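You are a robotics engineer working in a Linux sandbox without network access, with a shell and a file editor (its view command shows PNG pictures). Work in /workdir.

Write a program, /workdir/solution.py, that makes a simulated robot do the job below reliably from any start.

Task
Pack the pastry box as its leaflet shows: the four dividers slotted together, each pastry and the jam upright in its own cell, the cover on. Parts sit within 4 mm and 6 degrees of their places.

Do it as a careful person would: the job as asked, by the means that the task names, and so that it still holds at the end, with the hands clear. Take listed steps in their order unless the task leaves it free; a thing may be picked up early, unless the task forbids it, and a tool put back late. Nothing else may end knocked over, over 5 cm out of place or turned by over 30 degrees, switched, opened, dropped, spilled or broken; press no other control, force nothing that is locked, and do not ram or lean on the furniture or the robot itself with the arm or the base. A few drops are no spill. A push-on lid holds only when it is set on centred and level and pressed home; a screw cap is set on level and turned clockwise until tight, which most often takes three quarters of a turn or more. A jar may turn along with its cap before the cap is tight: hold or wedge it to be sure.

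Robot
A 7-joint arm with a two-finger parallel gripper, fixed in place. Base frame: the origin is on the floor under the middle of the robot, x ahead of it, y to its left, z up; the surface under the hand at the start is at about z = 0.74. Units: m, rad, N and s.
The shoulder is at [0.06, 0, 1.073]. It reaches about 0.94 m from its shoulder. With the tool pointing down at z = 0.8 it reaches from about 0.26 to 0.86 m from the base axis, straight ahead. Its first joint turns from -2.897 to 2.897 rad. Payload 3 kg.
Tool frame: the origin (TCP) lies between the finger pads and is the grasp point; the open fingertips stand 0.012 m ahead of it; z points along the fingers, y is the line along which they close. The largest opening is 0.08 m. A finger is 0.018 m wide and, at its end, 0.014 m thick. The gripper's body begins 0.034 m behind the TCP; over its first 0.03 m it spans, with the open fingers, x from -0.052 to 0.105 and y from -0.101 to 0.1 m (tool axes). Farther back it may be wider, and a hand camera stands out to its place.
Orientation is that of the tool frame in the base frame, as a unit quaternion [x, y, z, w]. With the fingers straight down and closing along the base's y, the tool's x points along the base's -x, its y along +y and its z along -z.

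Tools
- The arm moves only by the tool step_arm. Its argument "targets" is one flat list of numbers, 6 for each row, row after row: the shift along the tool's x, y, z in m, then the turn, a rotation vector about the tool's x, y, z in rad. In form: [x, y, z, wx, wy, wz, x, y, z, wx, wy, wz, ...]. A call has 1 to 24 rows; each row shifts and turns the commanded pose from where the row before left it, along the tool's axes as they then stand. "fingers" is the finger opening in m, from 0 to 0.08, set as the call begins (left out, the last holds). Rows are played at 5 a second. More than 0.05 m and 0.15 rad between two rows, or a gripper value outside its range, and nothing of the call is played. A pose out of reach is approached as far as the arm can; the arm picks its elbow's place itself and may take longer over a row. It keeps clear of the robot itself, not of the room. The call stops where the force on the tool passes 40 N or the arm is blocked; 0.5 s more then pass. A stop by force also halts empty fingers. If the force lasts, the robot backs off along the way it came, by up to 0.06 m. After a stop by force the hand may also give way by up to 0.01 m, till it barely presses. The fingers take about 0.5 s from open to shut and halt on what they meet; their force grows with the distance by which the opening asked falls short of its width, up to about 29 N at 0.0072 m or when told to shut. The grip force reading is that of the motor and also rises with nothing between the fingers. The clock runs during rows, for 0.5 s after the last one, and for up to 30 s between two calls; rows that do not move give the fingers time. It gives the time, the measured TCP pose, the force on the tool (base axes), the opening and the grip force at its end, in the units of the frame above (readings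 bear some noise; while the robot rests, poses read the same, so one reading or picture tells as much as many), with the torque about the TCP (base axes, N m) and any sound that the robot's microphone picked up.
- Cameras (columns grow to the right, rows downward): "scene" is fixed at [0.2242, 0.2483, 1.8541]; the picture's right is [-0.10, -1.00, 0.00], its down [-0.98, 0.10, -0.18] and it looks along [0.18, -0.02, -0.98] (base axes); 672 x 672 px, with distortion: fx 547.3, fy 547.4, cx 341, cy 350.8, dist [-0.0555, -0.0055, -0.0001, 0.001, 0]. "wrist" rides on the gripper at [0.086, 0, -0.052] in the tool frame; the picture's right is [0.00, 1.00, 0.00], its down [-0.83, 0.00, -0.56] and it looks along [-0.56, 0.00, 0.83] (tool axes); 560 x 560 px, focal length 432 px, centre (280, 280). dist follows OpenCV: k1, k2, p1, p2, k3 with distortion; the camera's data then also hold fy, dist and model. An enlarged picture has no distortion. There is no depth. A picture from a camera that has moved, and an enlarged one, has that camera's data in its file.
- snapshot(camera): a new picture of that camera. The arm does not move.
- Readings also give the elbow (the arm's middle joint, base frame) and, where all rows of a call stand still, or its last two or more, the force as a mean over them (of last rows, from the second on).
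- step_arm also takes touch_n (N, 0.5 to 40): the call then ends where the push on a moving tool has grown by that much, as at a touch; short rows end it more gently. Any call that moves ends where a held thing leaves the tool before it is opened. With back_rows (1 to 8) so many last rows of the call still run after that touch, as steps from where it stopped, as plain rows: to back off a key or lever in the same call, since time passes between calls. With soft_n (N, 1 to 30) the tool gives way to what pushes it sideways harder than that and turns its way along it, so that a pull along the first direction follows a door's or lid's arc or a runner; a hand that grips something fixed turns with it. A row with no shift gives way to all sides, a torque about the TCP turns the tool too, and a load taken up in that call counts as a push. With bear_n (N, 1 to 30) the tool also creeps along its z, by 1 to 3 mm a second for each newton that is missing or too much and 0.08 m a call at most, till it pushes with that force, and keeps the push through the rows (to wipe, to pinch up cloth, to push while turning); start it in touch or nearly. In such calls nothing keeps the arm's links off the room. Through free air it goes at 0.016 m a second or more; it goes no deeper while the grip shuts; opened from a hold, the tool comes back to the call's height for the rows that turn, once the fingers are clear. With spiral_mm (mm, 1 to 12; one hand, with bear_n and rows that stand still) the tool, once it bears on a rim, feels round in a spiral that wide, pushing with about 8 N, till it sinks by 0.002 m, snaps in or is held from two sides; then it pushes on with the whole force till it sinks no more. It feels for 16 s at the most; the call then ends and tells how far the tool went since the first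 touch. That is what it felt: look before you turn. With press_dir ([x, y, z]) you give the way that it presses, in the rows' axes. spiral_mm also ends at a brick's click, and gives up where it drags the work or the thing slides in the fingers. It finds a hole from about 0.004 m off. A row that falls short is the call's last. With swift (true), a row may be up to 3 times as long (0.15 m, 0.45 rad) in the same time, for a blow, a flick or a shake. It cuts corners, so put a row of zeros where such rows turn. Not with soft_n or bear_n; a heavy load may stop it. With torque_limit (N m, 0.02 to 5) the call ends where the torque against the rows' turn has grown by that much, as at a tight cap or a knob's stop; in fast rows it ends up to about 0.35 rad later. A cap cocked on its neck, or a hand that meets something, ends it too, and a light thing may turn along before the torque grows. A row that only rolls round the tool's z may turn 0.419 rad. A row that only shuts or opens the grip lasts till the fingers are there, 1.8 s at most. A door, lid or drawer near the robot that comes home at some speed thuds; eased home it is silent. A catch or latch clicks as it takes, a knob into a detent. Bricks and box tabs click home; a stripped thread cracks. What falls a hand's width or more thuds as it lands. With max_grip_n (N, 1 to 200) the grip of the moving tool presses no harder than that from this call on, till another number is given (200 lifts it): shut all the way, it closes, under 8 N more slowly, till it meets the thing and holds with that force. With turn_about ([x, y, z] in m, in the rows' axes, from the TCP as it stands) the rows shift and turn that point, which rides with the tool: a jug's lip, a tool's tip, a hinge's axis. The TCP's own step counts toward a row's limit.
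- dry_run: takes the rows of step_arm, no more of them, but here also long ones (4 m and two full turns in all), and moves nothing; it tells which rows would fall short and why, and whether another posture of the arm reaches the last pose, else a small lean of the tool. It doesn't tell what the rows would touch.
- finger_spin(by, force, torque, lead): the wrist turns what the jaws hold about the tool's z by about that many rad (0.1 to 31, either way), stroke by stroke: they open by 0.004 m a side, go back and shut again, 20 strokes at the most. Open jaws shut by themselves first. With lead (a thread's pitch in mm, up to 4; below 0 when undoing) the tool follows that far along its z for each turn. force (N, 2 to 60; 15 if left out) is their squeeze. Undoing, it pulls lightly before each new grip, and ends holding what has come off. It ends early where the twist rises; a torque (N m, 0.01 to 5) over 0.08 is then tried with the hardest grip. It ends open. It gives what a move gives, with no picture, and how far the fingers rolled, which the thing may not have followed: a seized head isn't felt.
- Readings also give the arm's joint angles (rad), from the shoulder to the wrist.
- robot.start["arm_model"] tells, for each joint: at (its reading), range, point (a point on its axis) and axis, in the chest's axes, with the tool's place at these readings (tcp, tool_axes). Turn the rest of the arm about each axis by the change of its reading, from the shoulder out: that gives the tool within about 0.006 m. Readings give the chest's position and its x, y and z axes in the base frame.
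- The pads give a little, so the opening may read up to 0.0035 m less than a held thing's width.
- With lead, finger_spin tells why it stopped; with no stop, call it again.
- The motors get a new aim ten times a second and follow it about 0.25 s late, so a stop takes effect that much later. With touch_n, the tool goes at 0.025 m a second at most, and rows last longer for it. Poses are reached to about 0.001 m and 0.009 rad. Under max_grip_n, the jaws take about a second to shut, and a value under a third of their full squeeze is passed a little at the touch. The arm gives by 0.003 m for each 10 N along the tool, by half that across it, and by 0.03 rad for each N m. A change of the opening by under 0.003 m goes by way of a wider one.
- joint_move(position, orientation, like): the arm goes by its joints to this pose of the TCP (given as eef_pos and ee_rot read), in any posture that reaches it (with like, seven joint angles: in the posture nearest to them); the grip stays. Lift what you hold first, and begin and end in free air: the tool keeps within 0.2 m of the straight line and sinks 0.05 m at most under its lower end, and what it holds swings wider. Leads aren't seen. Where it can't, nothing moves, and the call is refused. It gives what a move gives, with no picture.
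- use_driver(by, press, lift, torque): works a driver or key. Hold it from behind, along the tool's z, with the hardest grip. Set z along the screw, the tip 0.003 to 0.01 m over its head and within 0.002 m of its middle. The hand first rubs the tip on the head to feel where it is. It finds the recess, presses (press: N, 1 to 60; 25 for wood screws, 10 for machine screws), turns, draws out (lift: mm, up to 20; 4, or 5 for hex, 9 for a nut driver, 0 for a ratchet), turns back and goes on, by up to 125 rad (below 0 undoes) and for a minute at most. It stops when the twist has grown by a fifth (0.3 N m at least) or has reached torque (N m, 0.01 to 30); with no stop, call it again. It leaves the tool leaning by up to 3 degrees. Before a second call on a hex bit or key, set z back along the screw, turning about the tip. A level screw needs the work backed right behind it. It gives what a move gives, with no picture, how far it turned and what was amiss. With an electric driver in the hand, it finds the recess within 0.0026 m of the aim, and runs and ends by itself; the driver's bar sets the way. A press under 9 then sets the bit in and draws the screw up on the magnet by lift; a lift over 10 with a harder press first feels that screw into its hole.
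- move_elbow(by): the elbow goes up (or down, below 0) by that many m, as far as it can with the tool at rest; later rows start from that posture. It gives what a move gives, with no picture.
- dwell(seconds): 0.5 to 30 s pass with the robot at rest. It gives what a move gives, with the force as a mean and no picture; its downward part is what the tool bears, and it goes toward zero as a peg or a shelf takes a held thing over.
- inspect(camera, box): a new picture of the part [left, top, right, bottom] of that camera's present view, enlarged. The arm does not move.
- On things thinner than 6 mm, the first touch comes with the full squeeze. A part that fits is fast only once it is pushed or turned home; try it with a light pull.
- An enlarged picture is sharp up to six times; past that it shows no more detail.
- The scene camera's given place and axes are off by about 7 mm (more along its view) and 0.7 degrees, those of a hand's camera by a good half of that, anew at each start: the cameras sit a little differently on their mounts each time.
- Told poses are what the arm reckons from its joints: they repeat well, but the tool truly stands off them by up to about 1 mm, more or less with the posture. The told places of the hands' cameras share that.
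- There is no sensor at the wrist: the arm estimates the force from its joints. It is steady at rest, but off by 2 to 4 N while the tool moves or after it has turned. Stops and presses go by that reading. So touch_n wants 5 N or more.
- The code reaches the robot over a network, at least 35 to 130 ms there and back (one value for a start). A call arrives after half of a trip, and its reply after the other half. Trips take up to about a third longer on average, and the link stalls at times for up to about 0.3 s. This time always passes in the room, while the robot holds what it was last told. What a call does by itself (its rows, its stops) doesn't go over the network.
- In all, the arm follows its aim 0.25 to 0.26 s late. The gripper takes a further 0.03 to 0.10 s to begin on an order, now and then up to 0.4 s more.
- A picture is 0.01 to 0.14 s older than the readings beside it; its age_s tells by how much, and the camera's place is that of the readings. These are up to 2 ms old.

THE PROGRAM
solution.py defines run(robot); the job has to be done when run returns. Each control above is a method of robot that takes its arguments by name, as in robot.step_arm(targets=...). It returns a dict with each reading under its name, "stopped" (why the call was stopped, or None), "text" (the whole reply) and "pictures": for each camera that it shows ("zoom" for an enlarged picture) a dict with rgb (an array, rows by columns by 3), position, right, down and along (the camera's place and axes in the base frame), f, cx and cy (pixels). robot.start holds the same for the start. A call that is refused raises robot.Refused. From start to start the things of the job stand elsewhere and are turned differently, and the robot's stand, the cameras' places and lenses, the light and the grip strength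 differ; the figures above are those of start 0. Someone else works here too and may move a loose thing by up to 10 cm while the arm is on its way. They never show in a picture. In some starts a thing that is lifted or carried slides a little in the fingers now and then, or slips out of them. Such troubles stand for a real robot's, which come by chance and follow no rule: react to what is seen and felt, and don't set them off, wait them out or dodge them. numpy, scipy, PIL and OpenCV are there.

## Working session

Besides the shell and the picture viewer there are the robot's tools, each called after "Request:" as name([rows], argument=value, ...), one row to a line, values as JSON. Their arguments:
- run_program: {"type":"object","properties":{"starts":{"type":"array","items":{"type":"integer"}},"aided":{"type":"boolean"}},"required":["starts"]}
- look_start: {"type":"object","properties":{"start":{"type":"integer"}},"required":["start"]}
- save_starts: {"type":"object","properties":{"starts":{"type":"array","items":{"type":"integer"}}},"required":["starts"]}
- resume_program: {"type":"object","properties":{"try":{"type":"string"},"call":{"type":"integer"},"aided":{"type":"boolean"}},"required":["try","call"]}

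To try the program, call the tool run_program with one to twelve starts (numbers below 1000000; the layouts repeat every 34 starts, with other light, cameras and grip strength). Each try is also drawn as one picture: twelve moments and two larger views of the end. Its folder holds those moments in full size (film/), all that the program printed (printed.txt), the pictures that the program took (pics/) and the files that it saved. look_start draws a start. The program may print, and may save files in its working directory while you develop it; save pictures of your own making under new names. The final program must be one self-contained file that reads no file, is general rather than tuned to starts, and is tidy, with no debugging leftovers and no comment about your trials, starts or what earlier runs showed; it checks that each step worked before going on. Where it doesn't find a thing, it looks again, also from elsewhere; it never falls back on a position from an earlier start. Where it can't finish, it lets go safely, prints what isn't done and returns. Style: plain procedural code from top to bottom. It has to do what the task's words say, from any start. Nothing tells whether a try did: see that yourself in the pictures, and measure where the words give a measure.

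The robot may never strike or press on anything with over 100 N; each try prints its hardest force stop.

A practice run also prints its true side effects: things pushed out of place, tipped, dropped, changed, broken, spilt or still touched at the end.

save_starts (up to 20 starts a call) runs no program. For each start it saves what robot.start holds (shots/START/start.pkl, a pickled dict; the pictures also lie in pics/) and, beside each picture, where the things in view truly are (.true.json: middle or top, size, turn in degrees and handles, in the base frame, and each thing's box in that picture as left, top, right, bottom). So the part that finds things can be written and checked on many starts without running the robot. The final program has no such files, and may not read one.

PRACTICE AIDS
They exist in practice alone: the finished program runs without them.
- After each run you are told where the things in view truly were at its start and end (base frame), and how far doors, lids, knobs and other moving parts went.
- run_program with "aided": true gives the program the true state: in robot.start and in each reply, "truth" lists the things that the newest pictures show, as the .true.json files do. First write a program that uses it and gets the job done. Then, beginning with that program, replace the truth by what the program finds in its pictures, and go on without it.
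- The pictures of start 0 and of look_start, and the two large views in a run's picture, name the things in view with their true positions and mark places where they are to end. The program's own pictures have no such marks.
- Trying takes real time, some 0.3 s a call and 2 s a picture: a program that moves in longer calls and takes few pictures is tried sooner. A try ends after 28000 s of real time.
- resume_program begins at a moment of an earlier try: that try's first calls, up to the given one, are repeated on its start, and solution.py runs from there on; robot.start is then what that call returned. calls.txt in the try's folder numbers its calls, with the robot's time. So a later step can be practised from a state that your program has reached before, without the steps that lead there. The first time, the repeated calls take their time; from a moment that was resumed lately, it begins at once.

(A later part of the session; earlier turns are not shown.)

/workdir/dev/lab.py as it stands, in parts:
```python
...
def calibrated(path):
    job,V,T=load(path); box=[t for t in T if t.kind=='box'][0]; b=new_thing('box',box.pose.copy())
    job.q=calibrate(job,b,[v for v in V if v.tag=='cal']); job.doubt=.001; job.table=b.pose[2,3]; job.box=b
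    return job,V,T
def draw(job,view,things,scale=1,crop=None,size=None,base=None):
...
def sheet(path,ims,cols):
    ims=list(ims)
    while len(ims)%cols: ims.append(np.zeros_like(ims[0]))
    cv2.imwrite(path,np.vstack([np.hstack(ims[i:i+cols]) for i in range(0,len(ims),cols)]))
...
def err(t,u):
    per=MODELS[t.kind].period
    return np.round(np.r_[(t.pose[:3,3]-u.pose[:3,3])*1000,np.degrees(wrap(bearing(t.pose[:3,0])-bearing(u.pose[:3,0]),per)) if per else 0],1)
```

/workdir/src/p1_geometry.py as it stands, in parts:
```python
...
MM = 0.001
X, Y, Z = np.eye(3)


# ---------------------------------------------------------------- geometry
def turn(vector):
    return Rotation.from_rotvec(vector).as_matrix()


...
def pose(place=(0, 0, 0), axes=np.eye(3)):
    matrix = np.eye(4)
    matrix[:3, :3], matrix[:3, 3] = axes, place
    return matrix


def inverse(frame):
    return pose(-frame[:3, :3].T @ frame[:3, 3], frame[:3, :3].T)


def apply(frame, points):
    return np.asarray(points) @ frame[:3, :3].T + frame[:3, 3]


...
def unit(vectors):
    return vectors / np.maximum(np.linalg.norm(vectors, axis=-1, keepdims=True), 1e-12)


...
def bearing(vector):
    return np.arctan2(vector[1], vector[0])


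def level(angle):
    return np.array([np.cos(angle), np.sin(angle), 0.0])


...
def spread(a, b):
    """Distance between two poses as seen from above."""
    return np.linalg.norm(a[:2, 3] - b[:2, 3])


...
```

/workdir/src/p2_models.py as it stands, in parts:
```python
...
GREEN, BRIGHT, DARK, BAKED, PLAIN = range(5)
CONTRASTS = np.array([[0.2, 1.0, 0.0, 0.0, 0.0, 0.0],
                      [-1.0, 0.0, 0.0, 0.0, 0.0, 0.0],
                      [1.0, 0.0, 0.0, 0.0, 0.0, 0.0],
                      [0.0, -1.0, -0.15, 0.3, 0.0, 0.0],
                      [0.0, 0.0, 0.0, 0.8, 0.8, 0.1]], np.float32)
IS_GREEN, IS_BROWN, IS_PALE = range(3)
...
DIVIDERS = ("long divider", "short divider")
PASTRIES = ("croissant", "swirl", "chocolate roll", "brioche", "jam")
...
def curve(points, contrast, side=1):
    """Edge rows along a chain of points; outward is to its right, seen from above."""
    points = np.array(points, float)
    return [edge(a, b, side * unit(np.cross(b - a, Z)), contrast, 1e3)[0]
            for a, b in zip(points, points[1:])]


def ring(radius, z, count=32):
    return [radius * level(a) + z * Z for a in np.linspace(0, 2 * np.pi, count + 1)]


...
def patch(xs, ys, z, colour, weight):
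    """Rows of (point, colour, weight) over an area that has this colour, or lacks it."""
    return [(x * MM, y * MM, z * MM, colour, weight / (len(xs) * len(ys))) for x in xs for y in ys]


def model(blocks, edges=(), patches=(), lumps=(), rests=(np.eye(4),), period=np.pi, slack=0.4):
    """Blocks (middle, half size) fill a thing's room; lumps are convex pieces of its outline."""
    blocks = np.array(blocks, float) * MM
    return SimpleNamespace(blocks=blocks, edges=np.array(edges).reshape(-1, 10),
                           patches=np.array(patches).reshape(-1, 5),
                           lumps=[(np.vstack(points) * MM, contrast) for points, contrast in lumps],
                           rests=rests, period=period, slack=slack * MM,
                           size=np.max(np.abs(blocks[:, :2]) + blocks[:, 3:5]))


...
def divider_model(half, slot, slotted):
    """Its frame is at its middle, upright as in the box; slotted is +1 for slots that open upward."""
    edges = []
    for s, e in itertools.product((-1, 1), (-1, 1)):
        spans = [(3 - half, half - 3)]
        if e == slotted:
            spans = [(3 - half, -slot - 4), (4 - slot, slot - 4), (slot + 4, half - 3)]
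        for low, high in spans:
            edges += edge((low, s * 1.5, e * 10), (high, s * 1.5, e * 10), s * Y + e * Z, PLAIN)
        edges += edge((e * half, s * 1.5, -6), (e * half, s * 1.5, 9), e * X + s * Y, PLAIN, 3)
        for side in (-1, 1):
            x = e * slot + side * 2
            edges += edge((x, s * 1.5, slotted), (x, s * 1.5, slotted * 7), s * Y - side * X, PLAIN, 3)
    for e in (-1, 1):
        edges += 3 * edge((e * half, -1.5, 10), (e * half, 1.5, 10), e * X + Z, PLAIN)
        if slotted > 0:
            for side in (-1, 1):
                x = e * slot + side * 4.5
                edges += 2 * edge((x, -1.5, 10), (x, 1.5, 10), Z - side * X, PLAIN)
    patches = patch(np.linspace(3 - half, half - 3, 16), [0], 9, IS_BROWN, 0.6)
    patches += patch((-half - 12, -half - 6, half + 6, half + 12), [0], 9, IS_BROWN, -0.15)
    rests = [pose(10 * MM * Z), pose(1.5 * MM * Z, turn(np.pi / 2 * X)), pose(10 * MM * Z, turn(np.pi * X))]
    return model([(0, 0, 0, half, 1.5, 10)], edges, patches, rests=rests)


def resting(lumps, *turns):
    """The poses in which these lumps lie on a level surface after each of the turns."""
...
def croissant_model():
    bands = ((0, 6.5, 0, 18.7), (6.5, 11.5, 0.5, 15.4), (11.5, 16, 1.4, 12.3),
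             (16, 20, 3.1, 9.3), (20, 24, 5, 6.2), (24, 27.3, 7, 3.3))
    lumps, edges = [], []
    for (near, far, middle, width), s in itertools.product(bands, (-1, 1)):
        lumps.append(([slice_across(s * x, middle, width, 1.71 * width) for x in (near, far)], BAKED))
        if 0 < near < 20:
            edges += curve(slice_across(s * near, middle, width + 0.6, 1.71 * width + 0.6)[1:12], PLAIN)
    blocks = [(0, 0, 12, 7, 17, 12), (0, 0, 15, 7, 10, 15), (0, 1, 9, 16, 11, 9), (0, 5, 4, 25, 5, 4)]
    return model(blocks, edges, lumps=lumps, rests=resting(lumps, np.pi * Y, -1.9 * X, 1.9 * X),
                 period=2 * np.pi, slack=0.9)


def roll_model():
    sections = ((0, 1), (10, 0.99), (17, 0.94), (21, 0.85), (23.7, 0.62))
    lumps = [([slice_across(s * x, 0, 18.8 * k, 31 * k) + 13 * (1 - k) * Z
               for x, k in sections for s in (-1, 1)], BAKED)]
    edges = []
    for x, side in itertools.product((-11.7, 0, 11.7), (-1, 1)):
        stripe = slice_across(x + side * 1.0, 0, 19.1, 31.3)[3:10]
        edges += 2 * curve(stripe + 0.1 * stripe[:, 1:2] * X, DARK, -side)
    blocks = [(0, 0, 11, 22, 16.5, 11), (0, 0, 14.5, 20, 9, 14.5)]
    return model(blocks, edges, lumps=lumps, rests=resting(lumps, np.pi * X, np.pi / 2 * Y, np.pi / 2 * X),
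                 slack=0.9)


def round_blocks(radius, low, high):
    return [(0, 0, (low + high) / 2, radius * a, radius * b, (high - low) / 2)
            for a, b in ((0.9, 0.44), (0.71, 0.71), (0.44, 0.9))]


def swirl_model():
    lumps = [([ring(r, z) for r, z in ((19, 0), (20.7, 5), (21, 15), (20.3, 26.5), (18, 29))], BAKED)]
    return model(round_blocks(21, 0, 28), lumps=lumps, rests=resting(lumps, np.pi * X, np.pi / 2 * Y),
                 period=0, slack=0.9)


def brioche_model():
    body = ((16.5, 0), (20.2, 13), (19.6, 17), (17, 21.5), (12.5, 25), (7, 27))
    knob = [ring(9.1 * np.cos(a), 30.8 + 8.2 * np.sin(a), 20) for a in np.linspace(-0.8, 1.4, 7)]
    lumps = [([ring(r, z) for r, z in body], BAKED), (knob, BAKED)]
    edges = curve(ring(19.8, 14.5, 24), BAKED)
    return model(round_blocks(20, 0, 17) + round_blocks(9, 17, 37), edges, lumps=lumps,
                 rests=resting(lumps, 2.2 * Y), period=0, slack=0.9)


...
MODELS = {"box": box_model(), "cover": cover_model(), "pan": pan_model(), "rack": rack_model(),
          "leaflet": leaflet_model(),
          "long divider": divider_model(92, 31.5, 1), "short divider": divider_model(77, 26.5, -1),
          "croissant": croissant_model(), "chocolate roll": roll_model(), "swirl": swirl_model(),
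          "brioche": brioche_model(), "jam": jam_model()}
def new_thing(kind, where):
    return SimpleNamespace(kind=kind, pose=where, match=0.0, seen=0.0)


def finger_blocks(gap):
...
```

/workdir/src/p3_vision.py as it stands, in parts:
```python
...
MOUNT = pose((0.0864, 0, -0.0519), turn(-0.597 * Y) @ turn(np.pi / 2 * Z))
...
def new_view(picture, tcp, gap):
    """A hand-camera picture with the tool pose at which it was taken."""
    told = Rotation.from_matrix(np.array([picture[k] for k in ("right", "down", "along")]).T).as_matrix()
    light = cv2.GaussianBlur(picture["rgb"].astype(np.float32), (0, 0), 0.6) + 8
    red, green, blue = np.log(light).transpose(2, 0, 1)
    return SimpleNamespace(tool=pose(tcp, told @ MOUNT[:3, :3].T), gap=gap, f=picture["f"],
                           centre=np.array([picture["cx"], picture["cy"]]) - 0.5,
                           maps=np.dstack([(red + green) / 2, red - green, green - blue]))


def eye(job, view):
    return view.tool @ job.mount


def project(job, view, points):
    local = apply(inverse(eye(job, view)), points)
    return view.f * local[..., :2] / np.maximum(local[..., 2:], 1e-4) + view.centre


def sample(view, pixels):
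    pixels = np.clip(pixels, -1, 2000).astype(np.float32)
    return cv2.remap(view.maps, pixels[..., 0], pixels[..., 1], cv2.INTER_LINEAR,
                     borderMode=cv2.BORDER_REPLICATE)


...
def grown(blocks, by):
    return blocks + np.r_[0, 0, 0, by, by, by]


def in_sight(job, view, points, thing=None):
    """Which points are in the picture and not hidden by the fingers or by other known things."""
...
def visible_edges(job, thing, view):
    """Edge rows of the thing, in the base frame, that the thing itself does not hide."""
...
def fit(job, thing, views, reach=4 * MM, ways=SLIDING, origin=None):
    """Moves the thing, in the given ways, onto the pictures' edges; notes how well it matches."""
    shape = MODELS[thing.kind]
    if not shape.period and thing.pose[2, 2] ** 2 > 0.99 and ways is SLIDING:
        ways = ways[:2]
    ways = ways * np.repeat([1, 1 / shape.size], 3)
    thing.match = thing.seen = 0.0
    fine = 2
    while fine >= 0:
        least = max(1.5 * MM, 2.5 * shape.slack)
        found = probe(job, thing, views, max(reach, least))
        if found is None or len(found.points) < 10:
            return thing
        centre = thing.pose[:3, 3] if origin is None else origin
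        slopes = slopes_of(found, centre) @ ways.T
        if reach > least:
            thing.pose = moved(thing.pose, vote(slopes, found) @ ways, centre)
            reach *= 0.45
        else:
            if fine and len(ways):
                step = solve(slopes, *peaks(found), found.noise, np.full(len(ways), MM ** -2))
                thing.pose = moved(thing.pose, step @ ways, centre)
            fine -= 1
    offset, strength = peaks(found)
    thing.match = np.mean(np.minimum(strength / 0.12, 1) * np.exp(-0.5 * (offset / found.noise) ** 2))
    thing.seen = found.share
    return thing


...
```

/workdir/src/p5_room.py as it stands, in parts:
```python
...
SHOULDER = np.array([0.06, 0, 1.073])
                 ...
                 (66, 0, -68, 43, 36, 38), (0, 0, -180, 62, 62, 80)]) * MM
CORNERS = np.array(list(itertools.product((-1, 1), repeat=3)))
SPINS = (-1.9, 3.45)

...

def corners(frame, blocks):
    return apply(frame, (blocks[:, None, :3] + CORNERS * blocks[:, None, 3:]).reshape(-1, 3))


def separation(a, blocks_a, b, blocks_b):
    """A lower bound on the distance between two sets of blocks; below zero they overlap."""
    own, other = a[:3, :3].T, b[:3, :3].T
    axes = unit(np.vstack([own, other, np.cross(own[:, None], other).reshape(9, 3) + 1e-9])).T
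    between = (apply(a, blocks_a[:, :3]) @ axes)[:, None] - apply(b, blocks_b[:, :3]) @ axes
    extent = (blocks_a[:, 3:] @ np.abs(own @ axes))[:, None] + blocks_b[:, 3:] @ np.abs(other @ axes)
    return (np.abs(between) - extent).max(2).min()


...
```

View /workdir/view/a.png

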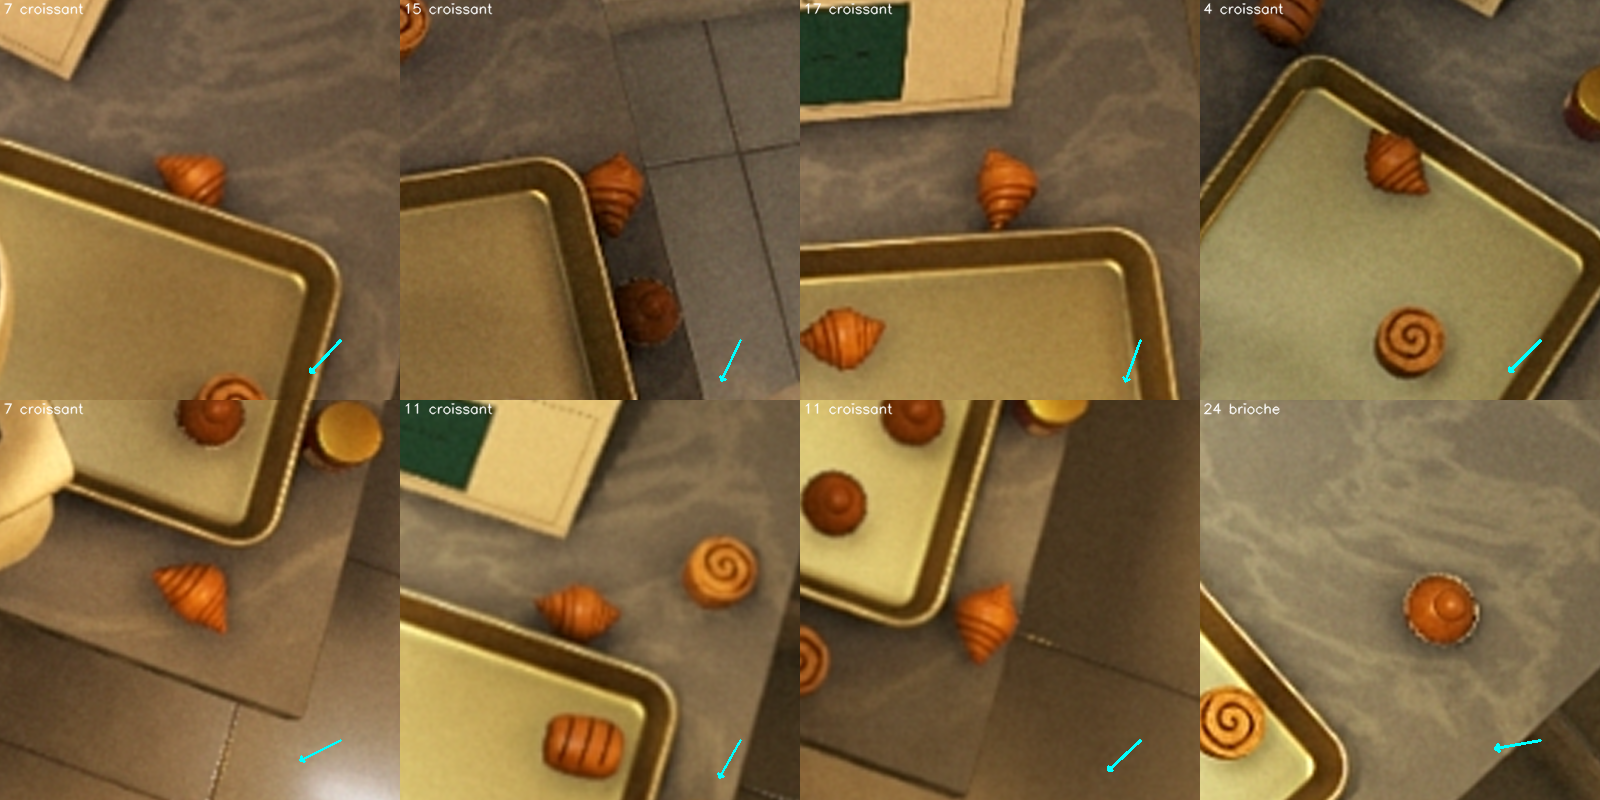

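```bash
cd /workdir
cat > src/p4_search.py <<'E'
# ---------------------------------------------------------------- searching pictures for things

GRID = 2.5 * MM


def open_pixels(job, view, hiders):
    """The part of a picture that neither the fingers nor these things cover."""
    mask = np.ones(view.maps.shape[:2], np.uint8)
    solids = [(view.tool, grown(finger_blocks(view.gap), job.doubt))]
    for frame, blocks in solids + [(thing.pose, MODELS[thing.kind].blocks) for thing in hiders]:
        for points in corners(frame, blocks).reshape(-1, 8, 3):
            if apply(inverse(eye(job, view)), points)[:, 2].min() > 5 * MM:
                cv2.fillConvexPoly(mask, cv2.convexHull(project(job, view, points).astype(np.int32)), 0)
    return cv2.erode(mask, np.ones((7, 7)), borderValue=0)


def new_chart(job, views, middle, reach, hiders=()):
    """A square of the counter, to be drawn from above at any height out of these views."""
    count = int(2 * reach / GRID)
    return SimpleNamespace(views=views, masks=[open_pixels(job, view, hiders) for view in views],
                           origin=np.array(middle[:2]) - count / 2 * GRID, count=count, layers={}, answers={})


def layer(job, chart, height):
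    """Colours and their slopes on a level plane, each spot from the view that sees it most steeply."""
    if height not in chart.layers:
        steps = np.arange(chart.count) * GRID
        spots = np.dstack([*np.meshgrid(chart.origin[0] + steps, chart.origin[1] + steps),
                           np.full((chart.count,) * 2, job.table + height * MM)]).astype(np.float32)
        drawn, best = np.zeros((chart.count, chart.count, 9), np.float32), np.full(spots.shape[:2], np.inf)
        for view, mask in zip(chart.views, chart.masks):
            camera = eye(job, view)[:3, 3]
            pixels = np.clip(project(job, view, spots), -9, 2000).astype(np.float32)
            smooth = cv2.GaussianBlur(view.maps, (0, 0), 0.3 * GRID * view.f / (camera[2] - job.table))
            colours = cv2.remap(smooth, pixels, None, cv2.INTER_LINEAR)
            colours[..., :2] -= view.usual
            far = np.hypot(spots[..., 0] - camera[0], spots[..., 1] - camera[1]) + 0.3 * camera[2]
            use = (cv2.remap(mask, pixels, None, cv2.INTER_NEAREST) > 0) & (far < best)
            slopes = [cv2.Sobel(colours, cv2.CV_32F, *way, scale=0.25) for way in ((1, 0), (0, 1))]
            np.copyto(drawn, np.dstack([colours, *slopes]), where=use[..., None])
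            best[use] = far[use]
        chart.layers[height] = np.ascontiguousarray(drawn.transpose(2, 0, 1)), np.isfinite(best)
    return chart.layers[height]


def has_colour(colour, light, redness):
    """From 0 to 1, given brightness and redness over what is usual in the picture."""
    return np.clip((-redness / 0.3 - 0.5, (redness - 0.08) / 0.15, light / 0.3 - 0.3)[colour], 0, 1)


def answer(job, chart, height, style, heading):
    """How well each spot shows an edge of this contrast and heading, or with no heading this colour."""
    key = height, style, heading
    if key not in chart.answers:
        drawn, known = layer(job, chart, height)
        if heading is None:
            worth = has_colour(style, drawn[0], drawn[1])
        else:
            c, s = np.float32(level(heading * np.pi / 12)[:2])
            across, along = c * drawn[3:6] + s * drawn[6:], c * drawn[6:] - s * drawn[3:6]
            weights = CONTRASTS[style]
            strength = (np.tensordot(weights[:3], across, 1) + np.tensordot(weights[3:], np.abs(across), 1)
                        - 1.5 * np.tensordot(np.abs(weights[:3]) + weights[3:], np.abs(along), 1))
            worth = cv2.blur(cv2.dilate(np.clip(strength / 0.2, 0, 1), np.ones((3, 3))), (2, 2))
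        chart.answers[key] = np.pad(np.uint8(100 * np.where(known, worth, 0.25)), 100, constant_values=25)
    return chart.answers[key]


def marks_of(job, kind, rest):
    """What a thing lying so shows from above: rows of (x, y, height, style, heading, weight)."""
    above = SimpleNamespace(tool=pose(Z, turn(np.pi * X)) @ inverse(job.mount), f=1000, centre=np.zeros(2))
    rows = visible_edges(job, new_thing(kind, rest), above)
    rows = rows[np.abs(rows[:, 5]) < 0.6]
    rows = rows[np.linspace(0, len(rows) - 1, min(len(rows), 90)).astype(int)]
    normal = np.cross(rows[:, 3:6], Z)
    normal *= np.where(np.sum(normal * rows[:, 6:9], axis=1, keepdims=True) < 0, -1, 1)
    patches = MODELS[kind].patches
    return np.vstack([np.c_[rows[:, :3], rows[:, 9], bearing(normal.T), np.full(len(rows), 1 / len(rows))],
                      np.c_[apply(rest, patches[:, :3]), patches[:, 3], np.full(len(patches), np.nan), patches[:, 4]]])


def sweep(job, chart, kind, rest, most):
    """The likeliest poses of such a thing on the chart, best first."""
    shape, marks = MODELS[kind], marks_of(job, kind, rest)
    period = shape.period if abs(rest[2, 2]) > 0.99 else 2 * np.pi
    coarse = 6 if shape.size < 0.15 else 12
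    heights = [int(h) for h in np.rint(marks[:, 2] / MM / coarse) * coarse]
    best, facing = np.full((chart.count,) * 2, -np.inf, np.float32), np.zeros((chart.count,) * 2)
    for angle in np.linspace(0, period, max(1, int(period * shape.size / (5 * MM))), endpoint=False):
        cells = np.clip(np.rint(marks[:, :2] @ turn(angle * Z)[:2, :2].T / GRID), -100, 100).astype(int) + 100
        score = np.zeros_like(best)
        for weight in np.unique(marks[:, 5]):
            total = np.zeros(best.shape, np.uint16)
            for i in np.nonzero(marks[:, 5] == weight)[0]:
                heading = None if np.isnan(marks[i, 4]) else round((marks[i, 4] + angle) * 12 / np.pi) % 24
                x, y = cells[i]
                total += answer(job, chart, heights[i], int(marks[i, 3]), heading)[y:y + chart.count, x:x + chart.count]
            score += total * np.float32(weight / 100)
        facing[score > best] = angle
        best = np.maximum(best, score)
    found = []
    ys, xs = np.nonzero(best == ndimage.maximum_filter(best, 9))
    for i in np.argsort(-best[ys, xs]):
        place = np.r_[chart.origin + GRID * np.array([xs[i], ys[i]]), job.table]
        thing = new_thing(kind, pose(place, turn(facing[ys[i], xs[i]] * Z)) @ rest)
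        thing.score = best[ys[i], xs[i]] / np.maximum(marks[:, 5], 0).sum()
        if all(spread(thing.pose, other.pose) > 12 * MM for other in found):
            found.append(thing)
        if len(found) == most:
            break
    return found
E
python - <<'E'
s=open('/workdir/src/p3_vision.py').read()
s=s.replace('''    return SimpleNamespace(tool=pose(tcp, told @ MOUNT[:3, :3].T), gap=gap, f=picture["f"],
                           centre=np.array([picture["cx"], picture["cy"]]) - 0.5,
                           maps=np.dstack([(red + green) / 2, red - green, green - blue]))''','''    maps = np.dstack([(red + green) / 2, red - green, green - blue])
    return SimpleNamespace(tool=pose(tcp, told @ MOUNT[:3, :3].T), gap=gap, f=picture["f"],
                           centre=np.array([picture["cx"], picture["cy"]]) - 0.5,
                           maps=maps, usual=np.median(maps[:400:4, ::4, :2], axis=(0, 1)))''')
open('/workdir/src/p3_vision.py','w').write(s)
s=open('/workdir/src/p5_room.py').read()
a=s.index('def corners'); b=s.index('def separation')
c=s[a:b]; s=s[:a]+s[b:]; s=s.replace("CORNERS = np.array(list(itertools.product((-1, 1), repeat=3)))\n","")
open('/workdir/src/p5_room.py','w').write(s)
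s=open('/workdir/src/p1_geometry.py').read()
s=s.replace("X, Y, Z = np.eye(3)\n","X, Y, Z = np.eye(3)\nCORNERS = np.array(list(itertools.product((-1, 1), repeat=3)))\n").rstrip()+"\n\n\n"+c
open('/workdir/src/p1_geometry.py','w').write(s)
s=open('/workdir/src/p2_models.py').read()
s=s.replace('''def model(blocks''','''def baked(x, y, z):
    """A brown top of these half sizes, with nothing brown close around it."""
    inside = [(k * x * np.cos(a) * MM, k * y * np.sin(a) * MM, z * MM, IS_BROWN, 0.6 / 16)
              for k in (0.3, 0.7) for a in np.arange(8) * np.pi / 4]
    return inside + [((x + 14) * np.cos(a) * MM, (y + 14) * np.sin(a) * MM, z * MM, IS_BROWN, -0.4 / 12)
                     for a in np.arange(12) * np.pi / 6]


def model(blocks''')
s=s.replace("return model(blocks, edges, lumps=lumps, rests=resting(lumps, np.pi * Y","return model(blocks, edges, baked(23, 17, 18), lumps, rests=resting(lumps, np.pi * Y")
s=s.replace("return model(blocks, edges, lumps=lumps, rests=resting(lumps, np.pi * X","return model(blocks, edges, baked(24, 19, 18), lumps, rests=resting(lumps, np.pi * X")
s=s.replace("return model(round_blocks(21, 0, 28), lumps=lumps, rests","return model(round_blocks(21, 0, 28), curve(ring(19.5, 28.5, 24), PLAIN), baked(21, 21, 18), lumps,\n                 rests")
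s=s.replace("round_blocks(9, 17, 37), edges, lumps=lumps,","round_blocks(9, 17, 37), edges, baked(20, 20, 18), lumps,")
open('/workdir/src/p2_models.py','w').write(s)
s=open('/workdir/dev/lab.py').read()
s=s.replace("[v for v in V if v.tag=='cal'])","[v for v in V if v.tag in('cal','survey')])")
open('/workdir/dev/lab.py','w').write(s)
E
cat > dev/t9.py <<'E'
exec(open('dev/lab.py').read())
np.set_printoptions(legacy='1.25')
for p in sys.argv[2:]:
    job,V,T=calibrated('runs/009_start%s/log.pkl'%p); S=[v for v in V if v.tag=='survey']
    mid=SHOULDER+.5*unit((job.box.pose[:3,3]-SHOULDER)*(1,1,0))
    print('==',p,np.round(job.q,2))
    chart=new_chart(job,S,mid,.62)
    for kind in sys.argv[1].split(','):
        kind=[k for k in MODELS if k.startswith(kind)][0]
        if kind in PASTRIES+DIVIDERS and not job.things:
            job.things=[t for t in T if t.kind in('leaflet','cover','box','pan','rack')]; chart=new_chart(job,S,mid,.62,[t for t in T if t.kind in('leaflet','cover')])
        t0=time.time(); F=sweep(job,chart,kind,MODELS[kind].rests[0],4 if kind not in PASTRIES+DIVIDERS else 7); t1=time.time(); out=[]
        for t in F:
            fit(job,t,S,9*MM); u=min(T,key=lambda u:spread(u.pose,t.pose)+(u.kind!=kind)*.008); e=err(t,u)
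            out.append('%.2f/%.2f/%.2f'%(t.score,t.match,t.seen)+('*%.0f,%.0f'%(np.hypot(*e[:2]),e[3]) if u.kind==kind and spread(u.pose,t.pose)<.02 else ' '+u.kind[:3] if spread(u.pose,t.pose)<.015 else ''))
        print('%-6s %.1fs %.1fs'%(kind[:6],t1-t0,time.time()-t1),' | '.join(out))
E
(python dev/t9.py box,leaf,cover,pan,rack,long,short 12 14 23 > /tmp/a.txt 2>&1 &  python dev/t9.py box,leaf,cover,pan,rack,long,short 24 25 26 > /tmp/b.txt 2>&1; wait); cat /tmp/a.txt /tmp/b.txt
```

```text
== 12 [0.94 0.81 0.92 0.97 0.9  0.88 0.91 0.98 0.89]
box    1.5s 0.5s 0.82/0.87/0.67*0,0 | 0.62/0.49/0.67 | 0.62/0.53/0.67 | 0.57/0.49/0.72
leafle 2.5s 0.2s 0.86/0.94/0.15*17,0 | 0.63/0.48/0.44 | 0.59/0.57/0.17 | 0.59/0.42/0.50
cover  0.9s 0.4s 1.00/0.88/0.52*1,0 | 0.50/0.37/0.52 | 0.48/0.31/0.52 lon | 0.46/0.40/0.48
pan    1.5s 0.4s 1.00/0.91/0.54*0,-0 | 0.67/0.62/0.59 | 0.65/0.39/0.59 | 0.62/0.46/0.51
rack   1.3s 0.3s 0.85/0.91/0.49*0,-0 | 0.78/0.72/0.53 lon | 0.53/0.75/0.19 | 0.51/0.45/0.49
long d 0.9s 0.3s 0.93/0.91/0.47*0,-0 | 0.93/0.94/0.58*0,0 | 0.86/0.60/0.46 sho | 0.84/0.55/0.58 | 0.83/0.55/0.62 | 0.82/0.00/0.00 | 0.80/0.00/0.00
short  0.2s 0.3s 0.99/0.93/0.48*1,0 | 0.98/0.83/0.45 | 0.98/0.80/0.46*0,0 | 0.96/0.83/0.49 lon | 0.93/0.88/0.60 lon | 0.93/0.87/0.56 lon | 0.92/0.66/0.30
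== 14 [0.91 0.84 0.9  0.97 0.93 0.94 0.9  0.97 0.94]
box    1.2s 0.6s 0.77/0.87/0.56*0,0 | 0.59/0.50/0.57 | 0.53/0.49/0.60 | 0.53/0.50/0.56
leafle 2.7s 0.1s 0.92/0.93/0.28*3,0 | 0.58/0.54/0.20 | 0.57/0.92/0.13 | 0.57/0.70/0.19
cover  1.5s 0.5s 1.00/0.84/0.49*1,-0 | 0.51/0.31/0.43 | 0.45/0.20/0.55 | 0.44/0.41/0.52 box
pan    1.5s 0.4s 1.00/0.92/0.52*1,-0 | 0.60/0.43/0.50 | 0.59/0.38/0.55 | 0.59/0.56/0.56
rack   1.5s 0.3s 0.80/0.93/0.60*0,-0 | 0.69/0.69/0.64 | 0.52/0.58/0.61 | 0.50/0.58/0.63 lon
long d 1.2s 0.3s 0.92/0.91/0.46*1,0 | 0.90/0.94/0.61*1,0 | 0.86/0.54/0.26 | 0.86/0.56/0.51 | 0.86/0.55/0.51 | 0.85/0.68/0.27 | 0.85/0.00/0.00
short  0.2s 0.3s 0.98/0.94/0.53*1,0 | 0.93/0.79/0.47 lon | 0.93/0.90/0.61 lon | 0.92/0.75/0.49 | 0.91/0.57/0.53 | 0.91/0.58/0.49 | 0.90/0.91/0.66 lon
== 23 [0.89 0.85 0.86 0.97 0.99 0.96 0.9  0.85 0.96]
box    1.2s 0.6s 0.86/0.87/0.78*1,0 | 0.63/0.55/0.80 | 0.60/0.47/0.75 | 0.58/0.59/0.67
leafle 2.6s 0.1s 0.83/0.98/0.18*2,-0 | 0.64/0.48/0.56 | 0.63/0.48/0.54 | 0.58/0.56/0.18
cover  1.4s 0.4s 1.00/0.89/0.52*1,-0 | 0.61/0.41/0.53 | 0.60/0.34/0.51 | 0.53/0.35/0.46
pan    1.5s 0.4s 1.00/0.89/0.49*1,-0 | 0.75/0.46/0.52 | 0.63/0.41/0.58 | 0.61/0.54/0.49
rack   0.6s 0.2s 0.74/0.89/0.60*1,-0 | 0.70/0.69/0.66 | 0.53/0.67/0.52 sho | 0.52/0.70/0.20
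long d 1.6s 0.3s 0.95/0.59/0.59*17,0 | 0.90/0.92/0.50*1,-1 | 0.83/0.81/0.18 | 0.83/0.57/0.51 | 0.82/0.56/0.49 | 0.81/0.00/0.00 | 0.79/0.68/0.55
short  0.2s 0.5s 0.99/0.95/0.54*1,-0 | 0.94/0.63/0.33 | 0.93/0.85/0.51 lon | 0.90/0.63/0.57 | 0.90/0.89/0.15 | 0.90/0.81/0.53 | 0.89/0.88/0.50
== 24 [0.82 0.81 0.66 0.89 0.89 0.8  0.87 0.45 0.91]
box    1.1s 0.7s 0.65/0.80/0.67*1,0 | 0.49/0.35/0.63 cov | 0.45/0.44/0.63 | 0.44/0.46/0.67
leafle 2.9s 0.2s 0.75/0.77/0.28*9,0 | 0.74/0.78/0.26*13,0 | 0.53/0.47/0.50 | 0.53/0.44/0.47
cover  0.8s 0.5s 0.98/0.79/0.53*0,-0 | 0.50/0.34/0.45 | 0.43/0.39/0.60 box | 0.41/0.39/0.45
pan    1.5s 0.4s 0.93/0.93/0.50*1,0 | 0.67/0.60/0.58 | 0.55/0.45/0.59 | 0.53/0.46/0.54
rack   1.3s 0.3s 0.87/0.90/0.51*0,-0 | 0.48/0.41/0.66 | 0.46/0.42/0.50 swi | 0.43/0.49/0.33
long d 0.9s 0.3s 0.94/0.78/0.43*5,-0 | 0.94/0.78/0.42*1,-0 | 0.84/0.69/0.32 | 0.82/0.62/0.41 sho | 0.82/0.65/0.31 | 0.81/0.67/0.34 | 0.78/0.67/0.39
short  0.3s 0.4s 0.99/0.80/0.42*2,0 | 0.99/0.82/0.41*2,0 | 0.98/0.82/0.40 lon | 0.97/0.78/0.40 lon | 0.97/0.77/0.46 lon | 0.95/0.77/0.48 | 0.88/0.67/0.37
== 25 [0.86 0.86 0.86 0.92 0.93 0.87 0.9  0.94 0.94]
box    1.7s 0.6s 0.79/0.86/0.48*1,0 | 0.57/0.43/0.52 | 0.56/0.46/0.49 | 0.50/0.45/0.60
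leafle 2.7s 0.1s 0.64/0.73/0.16*11,0 | 0.64/0.59/0.28 | 0.63/0.51/0.35 | 0.63/0.47/0.49
cover  1.2s 0.4s 0.97/0.83/0.55*0,0 | 0.56/0.31/0.55 | 0.49/0.46/0.44 box | 0.46/0.42/0.47
pan    1.2s 0.3s 0.96/0.94/0.47*1,0 | 0.79/0.73/0.50 | 0.67/0.49/0.59 | 0.64/0.54/0.50
rack   1.5s 0.3s 0.58/0.80/0.49*6,-0 | 0.55/0.74/0.54 lon | 0.49/0.59/0.62 | 0.48/0.49/0.39
long d 1.3s 0.4s 0.93/0.88/0.63*0,-0 | 0.91/0.92/0.47*1,0 | 0.81/0.61/0.50 | 0.81/0.59/0.51 | 0.78/0.62/0.33 | 0.78/0.68/0.22 | 0.78/0.50/0.31
short  0.3s 0.3s 0.94/0.82/0.62 lon | 0.94/0.82/0.66 lon | 0.90/0.78/0.51 | 0.90/0.82/0.47 | 0.86/0.00/0.00 | 0.86/0.58/0.57 | 0.82/0.68/0.29
== 26 [0.91 0.84 0.91 0.95 0.94 0.95 0.96 0.98 0.96]
box    1.5s 0.6s 0.85/0.88/0.72*0,0 | 0.60/0.52/0.79 | 0.60/0.58/0.76 | 0.59/0.51/0.76
leafle 2.7s 0.2s 0.67/0.97/0.17*3,0 | 0.60/0.44/0.43 | 0.60/0.52/0.63 | 0.59/0.52/0.66
cover  1.5s 0.5s 0.95/0.85/0.56*0,-0 | 0.61/0.37/0.53 | 0.48/0.40/0.47 | 0.46/0.36/0.64 box
pan    1.6s 0.4s 1.00/0.90/0.48*0,-0 | 0.73/0.49/0.43 | 0.72/0.44/0.56 | 0.71/0.44/0.52
rack   1.0s 0.3s 0.70/0.93/0.27*0,0 | 0.43/0.44/0.53 | 0.42/0.55/0.51 | 0.42/0.58/0.52
long d 1.1s 0.3s 0.95/0.94/0.36*1,-1 | 0.83/0.61/0.37 | 0.83/0.64/0.42 | 0.83/0.00/0.00 | 0.82/0.84/0.13 | 0.81/0.89/0.12 | 0.80/0.69/0.30
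short  0.1s 0.1s 0.93/0.85/0.39 | 0.91/0.85/0.37 | 0.90/0.82/0.23*1,-0 | 0.90/0.00/0.00 | 0.88/0.61/0.43 | 0.86/0.72/0.30 | 0.85/0.60/0.33
```

```bash
cd /workdir; python - <<'E'
s=open('/workdir/src/p3_vision.py').read()
s=s.replace('''    thing.match = np.mean(np.minimum(strength / 0.12, 1) * np.exp(-0.5 * (offset / found.noise) ** 2))
    thing.seen = found.share
''','''    hits = np.minimum(strength / 0.12, 1) * np.exp(-0.5 * (offset / found.noise) ** 2)
    telling = (found.across @ thing.pose[:3, :3][:, np.abs(thing.pose[2, :3]) < 0.75]) ** 2
    thing.match = np.sqrt(hits.mean() * np.min(hits @ telling / (telling.sum(0) + 1)))
    thing.seen = found.share
''')
open('/workdir/src/p3_vision.py','w').write(s)
s=open('/workdir/src/p2_models.py').read()
s=s.replace('''    patches = patch(np.linspace(3 - half, half - 3, 16), [0], 9, IS_BROWN, 0.6)
    patches += patch((-half - 12, -half - 6, half + 6, half + 12), [0], 9, IS_BROWN, -0.15)
''','''    patches = patch(np.linspace(12 - half, half - 12, 14), [0], 9, IS_BROWN, 0.5)
    patches += patch((3 - half, 7 - half, half - 7, half - 3), [0], 9, IS_BROWN, 0.4)
    patches += patch((-half - 9, -half - 4, half + 4, half + 9), [0], 9, IS_BROWN, -0.35)
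''')
open('/workdir/src/p2_models.py','w').write(s)
E
(python dev/t9.py long,short,cro,cho,swi,bri,jam 12 14 23 > /tmp/a.txt 2>&1 &  python dev/t9.py long,short,cro,cho,swi,bri,jam 24 25 26 > /tmp/b.txt 2>&1; wait); cat /tmp/a.txt /tmp/b.txt | sed 's/ [0-9.]*s [0-9.]*s//; s/0\.\([0-9][0-9]\)/\1/g'
```

```text
== 12 [93 0.8  0.9  97 0.9  86 89 97 88]
long d 95/93/58*0,0 | 93/90/47*0,-0 | 87/54/46 sho | 86/61/48 sho | 81/52/62 | 80/65/30 | 80/00/00
short  98/92/48*1,-0 | 98/77/46*0,0 | 93/73/45 | 92/74/49 lon | 89/77/56 | 88/78/60 lon | 87/73/59 lon
croiss 80/60/70 cho | 78/84/48*0,2 | 78/62/38 cho | 76/63/59 swi | 73/89/44*1,1 | 71/54/40 bri | 69/64/97 swi
chocol 1.00/92/70*0,-1 | 95/88/39*1,-0 | 84/49/62 swi | 82/52/90 swi | 78/46/36 bri | 78/40/40 bri | 75/51/42 cro
swirl  1.00/76/37 bri | 97/69/42 bri | 96/87/88*1,0 | 95/80/64*1,0 | 95/64/70 cho | 89/60/40 cho | 83/60/48 cro
brioch 1.00/94/40*0,0 | 97/92/48*1,0 | 96/73/66 swi | 94/67/1.00 swi | 94/70/73 cho | 86/72/49 cro | 85/77/45 cho
jam    1.00/81/43 bri | 1.00/87/39 bri | 1.00/78/85 swi | 1.00/72/61 swi | 97/91/34*1,0 | 96/69/71 cho | 95/71/38 cho
== 14 [89 0.8  88 97 91 92 87 95 93]
long d 89/89/46*1,0 | 86/92/61*1,0 | 85/61/47 | 84/46/47 | 84/56/28 | 84/49/29 | 83/00/00
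short  99/93/53*1,0 | 96/69/52*15,14 | 92/74/61 lon | 89/62/46 | 88/58/49 | 87/39/53 | 87/52/25
croiss 78/79/71*0,0 | 78/69/63*0,-147 | 75/61/68 swi | 75/66/68 swi | 74/60/27 cho | 74/59/66 cho | 73/61/67 bri
chocol 91/52/66 swi | 90/87/67*0,-1 | 88/89/33*1,-2 | 87/52/67 swi | 80/41/67 bri | 77/43/64 cro | 77/41/34 bri
swirl  1.00/87/65*1,0 | 1.00/65/65 bri | 98/91/58*0,0 | 96/78/31 bri | 88/53/69 cro | 87/63/51 cro | 85/55/66 cho
brioch 1.00/77/67 swi | 1.00/92/66*1,0 | 97/69/67 swi | 96/97/35*1,0 | 91/66/71 cro | 89/73/59 cro | 80/73/34 cho
jam    1.00/83/34 bri | 1.00/70/65 swi | 1.00/68/65 bri | 1.00/78/57 swi | 98/67/66 cho | 97/71/32 cho | 97/90/34*1,0
== 23 [88 82 86 95 99 95 87 83 95]
long d 96/53/59*17,0 | 87/66/54 rac | 86/90/50*1,-1 | 80/75/18 | 79/00/00 | 78/52/51 | 78/60/08
short  99/94/54*1,-0 | 89/51/33 | 89/70/51 lon | 87/55/57 | 84/75/13 | 84/52/62 | 82/00/00
croiss 82/62/31 cho | 81/75/37 cho | 77/72/68*3,-149 | 77/63/64*2,150 | 76/64/40 swi | 75/62/39 bri | 73/64/66 bri
chocol 1.00/91/34*2,-2 | 97/90/33*2,-1 | 91/55/39 swi | 84/52/67 swi | 80/51/56 bri | 74/38/67 cro | 74/50/67 cro
swirl  1.00/84/40*1,0 | 98/59/56 bri | 96/83/65*1,0 | 93/70/33 cho | 89/54/64 cro | 88/43/65 cro | 87/71/33 cho
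brioch 1.00/71/41 swi | 1.00/92/64*2,0 | 96/64/68 swi | 93/72/35 cho | 90/76/67 cro | 88/93/43*3,0 | 87/58/68 cro
jam    1.00/67/65 swi | 1.00/77/38 swi | 1.00/62/66 | 97/78/33 cho | 96/90/34*1,0 | 94/77/50 | 92/75/33
== 24 [79 77 65 88 88 77 85 23 0.9 ]
long d 94/69/43*5,-0 | 94/76/42*1,-0 | 85/57/41 sho | 83/62/32 | 81/54/61 | 81/66/43 sho | 78/59/31
short  99/78/42*2,0 | 99/81/41*2,0 | 98/70/40 lon | 95/76/46 lon | 95/77/41 lon | 92/69/48 | 84/61/37
croiss 83/60/64 cho | 79/61/33 cho | 78/86/32*2,2 | 74/76/33 swi | 73/65/61 swi | 71/60/64 bri | 71/75/59*0,-146
chocol 97/93/34*0,-0 | 96/83/67*1,0 | 86/50/33 swi | 78/49/66 swi | 78/46/67 bri | 73/46/34 cro | 70/41/61 cro
swirl  1.00/61/68 bri | 98/89/33*1,0 | 94/62/66 cho | 94/78/32 cho | 88/84/67*2,0 | 86/66/33 cro | 81/58/62 cro
brioch 1.00/89/66*1,0 | 96/71/34 swi | 92/64/67 cho | 90/79/35 cho | 90/80/34 cro | 90/69/67 swi | 82/74/67 cro
jam    1.00/80/33 swi | 1.00/67/68 bri | 98/87/44*1,0 | 97/85/33 cho | 96/77/63 swi | 94/69/66 cho | 86/66/61 cro
== 25 [83 84 84 89 89 86 88 91 93]
long d 94/86/63*0,-0 | 92/91/47*1,0 | 77/57/49 | 77/56/33 | 74/65/31 | 73/70/08 | 73/56/51
short  91/75/62 lon | 88/78/66 lon | 86/76/51 | 86/76/47 | 82/00/00 | 81/63/22 | 79/54/57
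croiss 82/73/32 cho | 81/62/64 cho | 76/63/51 swi | 75/72/92*1,-150 | 74/64/68 swi | 74/86/63*1,-2 | 72/79/35
chocol 97/90/33*1,-2 | 97/93/67*1,-1 | 88/58/67 swi | 87/50/45 swi | 76/48/34 bri | 75/48/32 bri | 74/44/33
swirl  1.00/85/65*1,0 | 98/69/31 bri | 98/88/48*1,0 | 97/67/64 cho | 93/66/33 bri | 90/75/29 cho | 89/57/92 cro
brioch 1.00/77/66 swi | 99/96/33*1,0 | 98/74/51 swi | 95/75/68 cho | 95/92/33*1,0 | 91/71/34 | 89/71/97 cro
jam    1.00/72/67 swi | 1.00/72/33 bri | 1.00/80/32 bri | 99/74/67 cho | 99/76/46 swi | 98/91/33*0,0 | 92/87/29 cho
== 26 [0.9  84 89 95 92 93 95 97 95]
long d 94/92/36*1,-1 | 81/48/22 | 81/75/16 | 80/56/37 | 80/00/00 | 78/63/33 | 77/83/12
short  90/71/37 | 89/76/39 | 85/67/27*16,-18 | 84/57/28 | 84/00/00 | 83/58/43 | 83/79/23*1,-0
croiss 82/79/36*1,151 | 79/63/66 cho | 79/71/31*3,148 | 76/66/65 swi | 75/66/31 cho | 73/64/43 bri | 73/60/63 bri
chocol 95/88/67*1,-1 | 93/87/33*2,-2 | 85/51/67 swi | 84/54/62 swi | 81/48/67 bri | 80/51/33 cro | 79/46/39 bri
swirl  1.00/66/65 bri | 1.00/68/42 bri | 96/82/58*3,0 | 96/62/65 cho | 95/86/66*0,0 | 91/69/33 cro | 90/84/30 jam
brioch 1.00/95/66*0,0 | 1.00/91/45*1,0 | 96/71/60 swi | 94/65/66 swi | 93/73/67 cho | 92/80/33 cro | 92/82/34 cro
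jam    1.00/77/63 swi | 1.00/69/65 bri | 1.00/72/59 swi | 1.00/75/40 bri | 98/91/29*1,0 | 98/64/66 cho | 97/67/33 cho
```

```bash
cd /workdir; cat > dev/t10.py <<'E'
exec(open('dev/lab.py').read())
np.set_printoptions(legacy='1.25')
import collections
F=collections.defaultdict(list)
TOP={'croissant':27,'chocolate roll':29,'swirl':29,'brioche':28,'jam':42}
g=np.array([(x,y) for x in np.arange(-12,12.1,1) for y in np.arange(-12,12.1,1)]); 
for p in sorted(glob.glob('runs/009_start*')):
    job,V,T=calibrated(p+'/log.pkl'); job.things=T
    for t in T:
        if t.kind not in PASTRIES: continue
        for v in V:
            u=new_thing(t.kind,t.pose.copy()); job.things=[a for a in T if a is not t]
            pts=apply(u.pose,np.c_[g,np.full(len(g),TOP[t.kind])]*MM)
            if not in_sight(job,v,pts[::20],u).all(): continue
            cam=eye(job,v)[:3,3]-pts[0]
            if np.hypot(*cam[:2])>cam[2]: continue
            fit(job,u,[v],4*MM); pts=apply(u.pose,np.c_[g,np.full(len(g),TOP[t.kind])]*MM)
            m=sample(v,project(job,v,pts).reshape(25,25,2))
            L=m[...,0]; ridge=ndimage.grey_closing(L,(5,5))-L
            F[t.kind,'zoom' if v.f>500 else 'far' if v.tag=='survey' else 'mid'].append((np.percentile(ridge,90),np.median(m[...,1]),np.median(m[...,1])-V[0].usual[1],np.median(m[...,2]),np.median(L)-v.usual[0]))
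    print(p,[np.round(v.usual[1],2) for v in V])
for k in sorted(F):
    a=np.array(F[k]); print(k,len(a),' '.join('%s %.2f..%.2f..%.2f'%(n,*np.percentile(a[:,i],[0,50,100])) for i,n in enumerate(['ridge','Q','Qrel','Y','L'])))
E
python dev/t10.py
```

```text
runs/009_start12 [0.16, 0.18, 0.23, 0.2, 0.17, 0.18, 0.2, 0.2, 0.19, 0.23, 0.22, 0.17, 0.17, 0.19, 0.18, 0.15, 0.16, 0.14, 0.12, 0.13, 0.15]
runs/009_start14 [0.13, 0.12, 0.14, 0.1, 0.18, 0.14, 0.14, 0.13, 0.17, 0.08, 0.23, 0.12, 0.12, 0.12, 0.12, 0.09, 0.1, 0.1, 0.08, 0.09, 0.12]
runs/009_start23 [0.16, 0.16, 0.21, 0.21, 0.26, 0.15, 0.18, 0.21, 0.24, 0.15, 0.16, 0.17, 0.16, 0.17, 0.18, 0.14, 0.15, 0.13, 0.12, 0.13, 0.15]
runs/009_start24 [0.07, 0.12, 0.18, 0.15, 0.18, 0.15, 0.08, 0.17, 0.17, 0.15, 0.11, 0.13, 0.12, 0.13, 0.09, 0.11, 0.08, 0.06, 0.07, 0.08]
runs/009_start25 [0.18, 0.18, 0.21, 0.19, 0.14, 0.19, 0.19, 0.17, 0.2, 0.09, 0.21, 0.17, 0.16, 0.16, 0.16, 0.14, 0.14, 0.12, 0.11, 0.12, 0.14]
runs/009_start26 [0.25, 0.21, 0.27, 0.26, 0.17, 0.22, 0.24, 0.27, 0.28, 0.18, 0.17, 0.22, 0.22, 0.21, 0.22, 0.22, 0.18, 0.19, 0.17, 0.15, 0.16, 0.2]
('brioche', 'far') 15 ridge 0.06..0.11..0.18 Q 0.60..0.75..0.82 Qrel 0.48..0.56..0.65 Y 1.15..1.33..1.52 L -0.69..-0.36..-0.00
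('brioche', 'mid') 4 ridge 0.12..0.14..0.17 Q 0.68..0.74..0.81 Qrel 0.52..0.56..0.63 Y 1.21..1.25..1.37 L -0.28..-0.25..-0.11
('brioche', 'zoom') 10 ridge 0.11..0.15..0.30 Q 0.61..0.76..0.81 Qrel 0.48..0.58..0.64 Y 1.19..1.39..1.46 L -0.73..-0.15..0.02
('chocolate roll', 'far') 17 ridge 0.21..0.43..0.61 Q 0.45..0.62..0.77 Qrel 0.32..0.48..0.54 Y 0.89..1.16..1.43 L -0.51..-0.12..0.12
('chocolate roll', 'mid') 2 ridge 0.68..0.84..1.00 Q 0.69..0.71..0.73 Qrel 0.53..0.55..0.57 Y 1.21..1.21..1.21 L -0.12..0.00..0.13
('chocolate roll', 'zoom') 12 ridge 0.91..1.22..1.47 Q 0.44..0.65..0.75 Qrel 0.34..0.47..0.55 Y 1.06..1.25..1.40 L -0.30..0.14..0.29
('croissant', 'far') 19 ridge 0.10..0.17..0.29 Q 0.45..0.63..0.80 Qrel 0.32..0.47..0.56 Y 1.18..1.34..1.54 L -0.39..-0.04..0.20
('croissant', 'mid') 3 ridge 0.19..0.21..0.22 Q 0.42..0.48..0.68 Qrel 0.35..0.41..0.52 Y 1.25..1.37..1.45 L -0.04..0.14..0.20
('croissant', 'zoom') 10 ridge 0.24..0.30..0.39 Q 0.50..0.66..0.81 Qrel 0.32..0.50..0.57 Y 1.27..1.43..1.59 L -0.07..0.14..0.32
('jam', 'far') 6 ridge 0.01..0.01..0.02 Q 0.27..0.42..0.51 Qrel 0.18..0.24..0.33 Y 1.27..1.32..1.60 L -0.45..-0.23..0.01
('jam', 'zoom') 5 ridge 0.01..0.02..0.03 Q 0.25..0.37..0.48 Qrel 0.16..0.21..0.28 Y 1.27..1.30..1.43 L -0.19..-0.09..0.24
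('swirl', 'far') 20 ridge 0.24..0.55..0.66 Q 0.36..0.48..0.63 Qrel 0.20..0.33..0.41 Y 0.91..1.05..1.18 L -0.29..0.02..0.27
('swirl', 'mid') 7 ridge 0.68..0.80..1.03 Q 0.38..0.53..0.57 Qrel 0.22..0.36..0.40 Y 0.98..1.15..1.19 L -0.07..0.17..0.57
('swirl', 'zoom') 11 ridge 0.89..1.03..1.12 Q 0.32..0.44..0.57 Qrel 0.19..0.31..0.41 Y 1.03..1.16..1.25 L -0.27..0.22..0.51
```

```bash
cd /workdir; cat > dev/t11.py <<'E'
exec(open('dev/lab.py').read())
ims=[]
for p in ('14','25','24'):
    job,V,T=calibrated('runs/009_start%s/log.pkl'%p); l=[t for t in T if t.kind=='leaflet'][0]
    C=sorted(V,key=lambda v:-in_sight(job,v,visible_edges(job,l,v)[:,:3],l).sum())[:2]
    for v in C:
        im=draw(job,v,[l],scale=1.15)
        for r in MODELS['leaflet'].patches:
            q=project(job,v,apply(l.pose,r[:3]))*1.15
            if abs(q).max()<1e4: cv2.circle(im,tuple(np.int32(q)),3,(0,0,255) if r[4]<0 else (255,0,255) if r[3]==IS_GREEN else (255,0,0),-1)
        ims.append(im)
sheet('view/a.png',ims,3)
job,V,T=calibrated('runs/009_start24/log.pkl'); v=[v for v in V if v.tag=='cal'][4]
cv2.imwrite('view/b.png',draw(job,v,[job.box],scale=1.3))
E
python dev/t11.py
```

```text
(no output)
```

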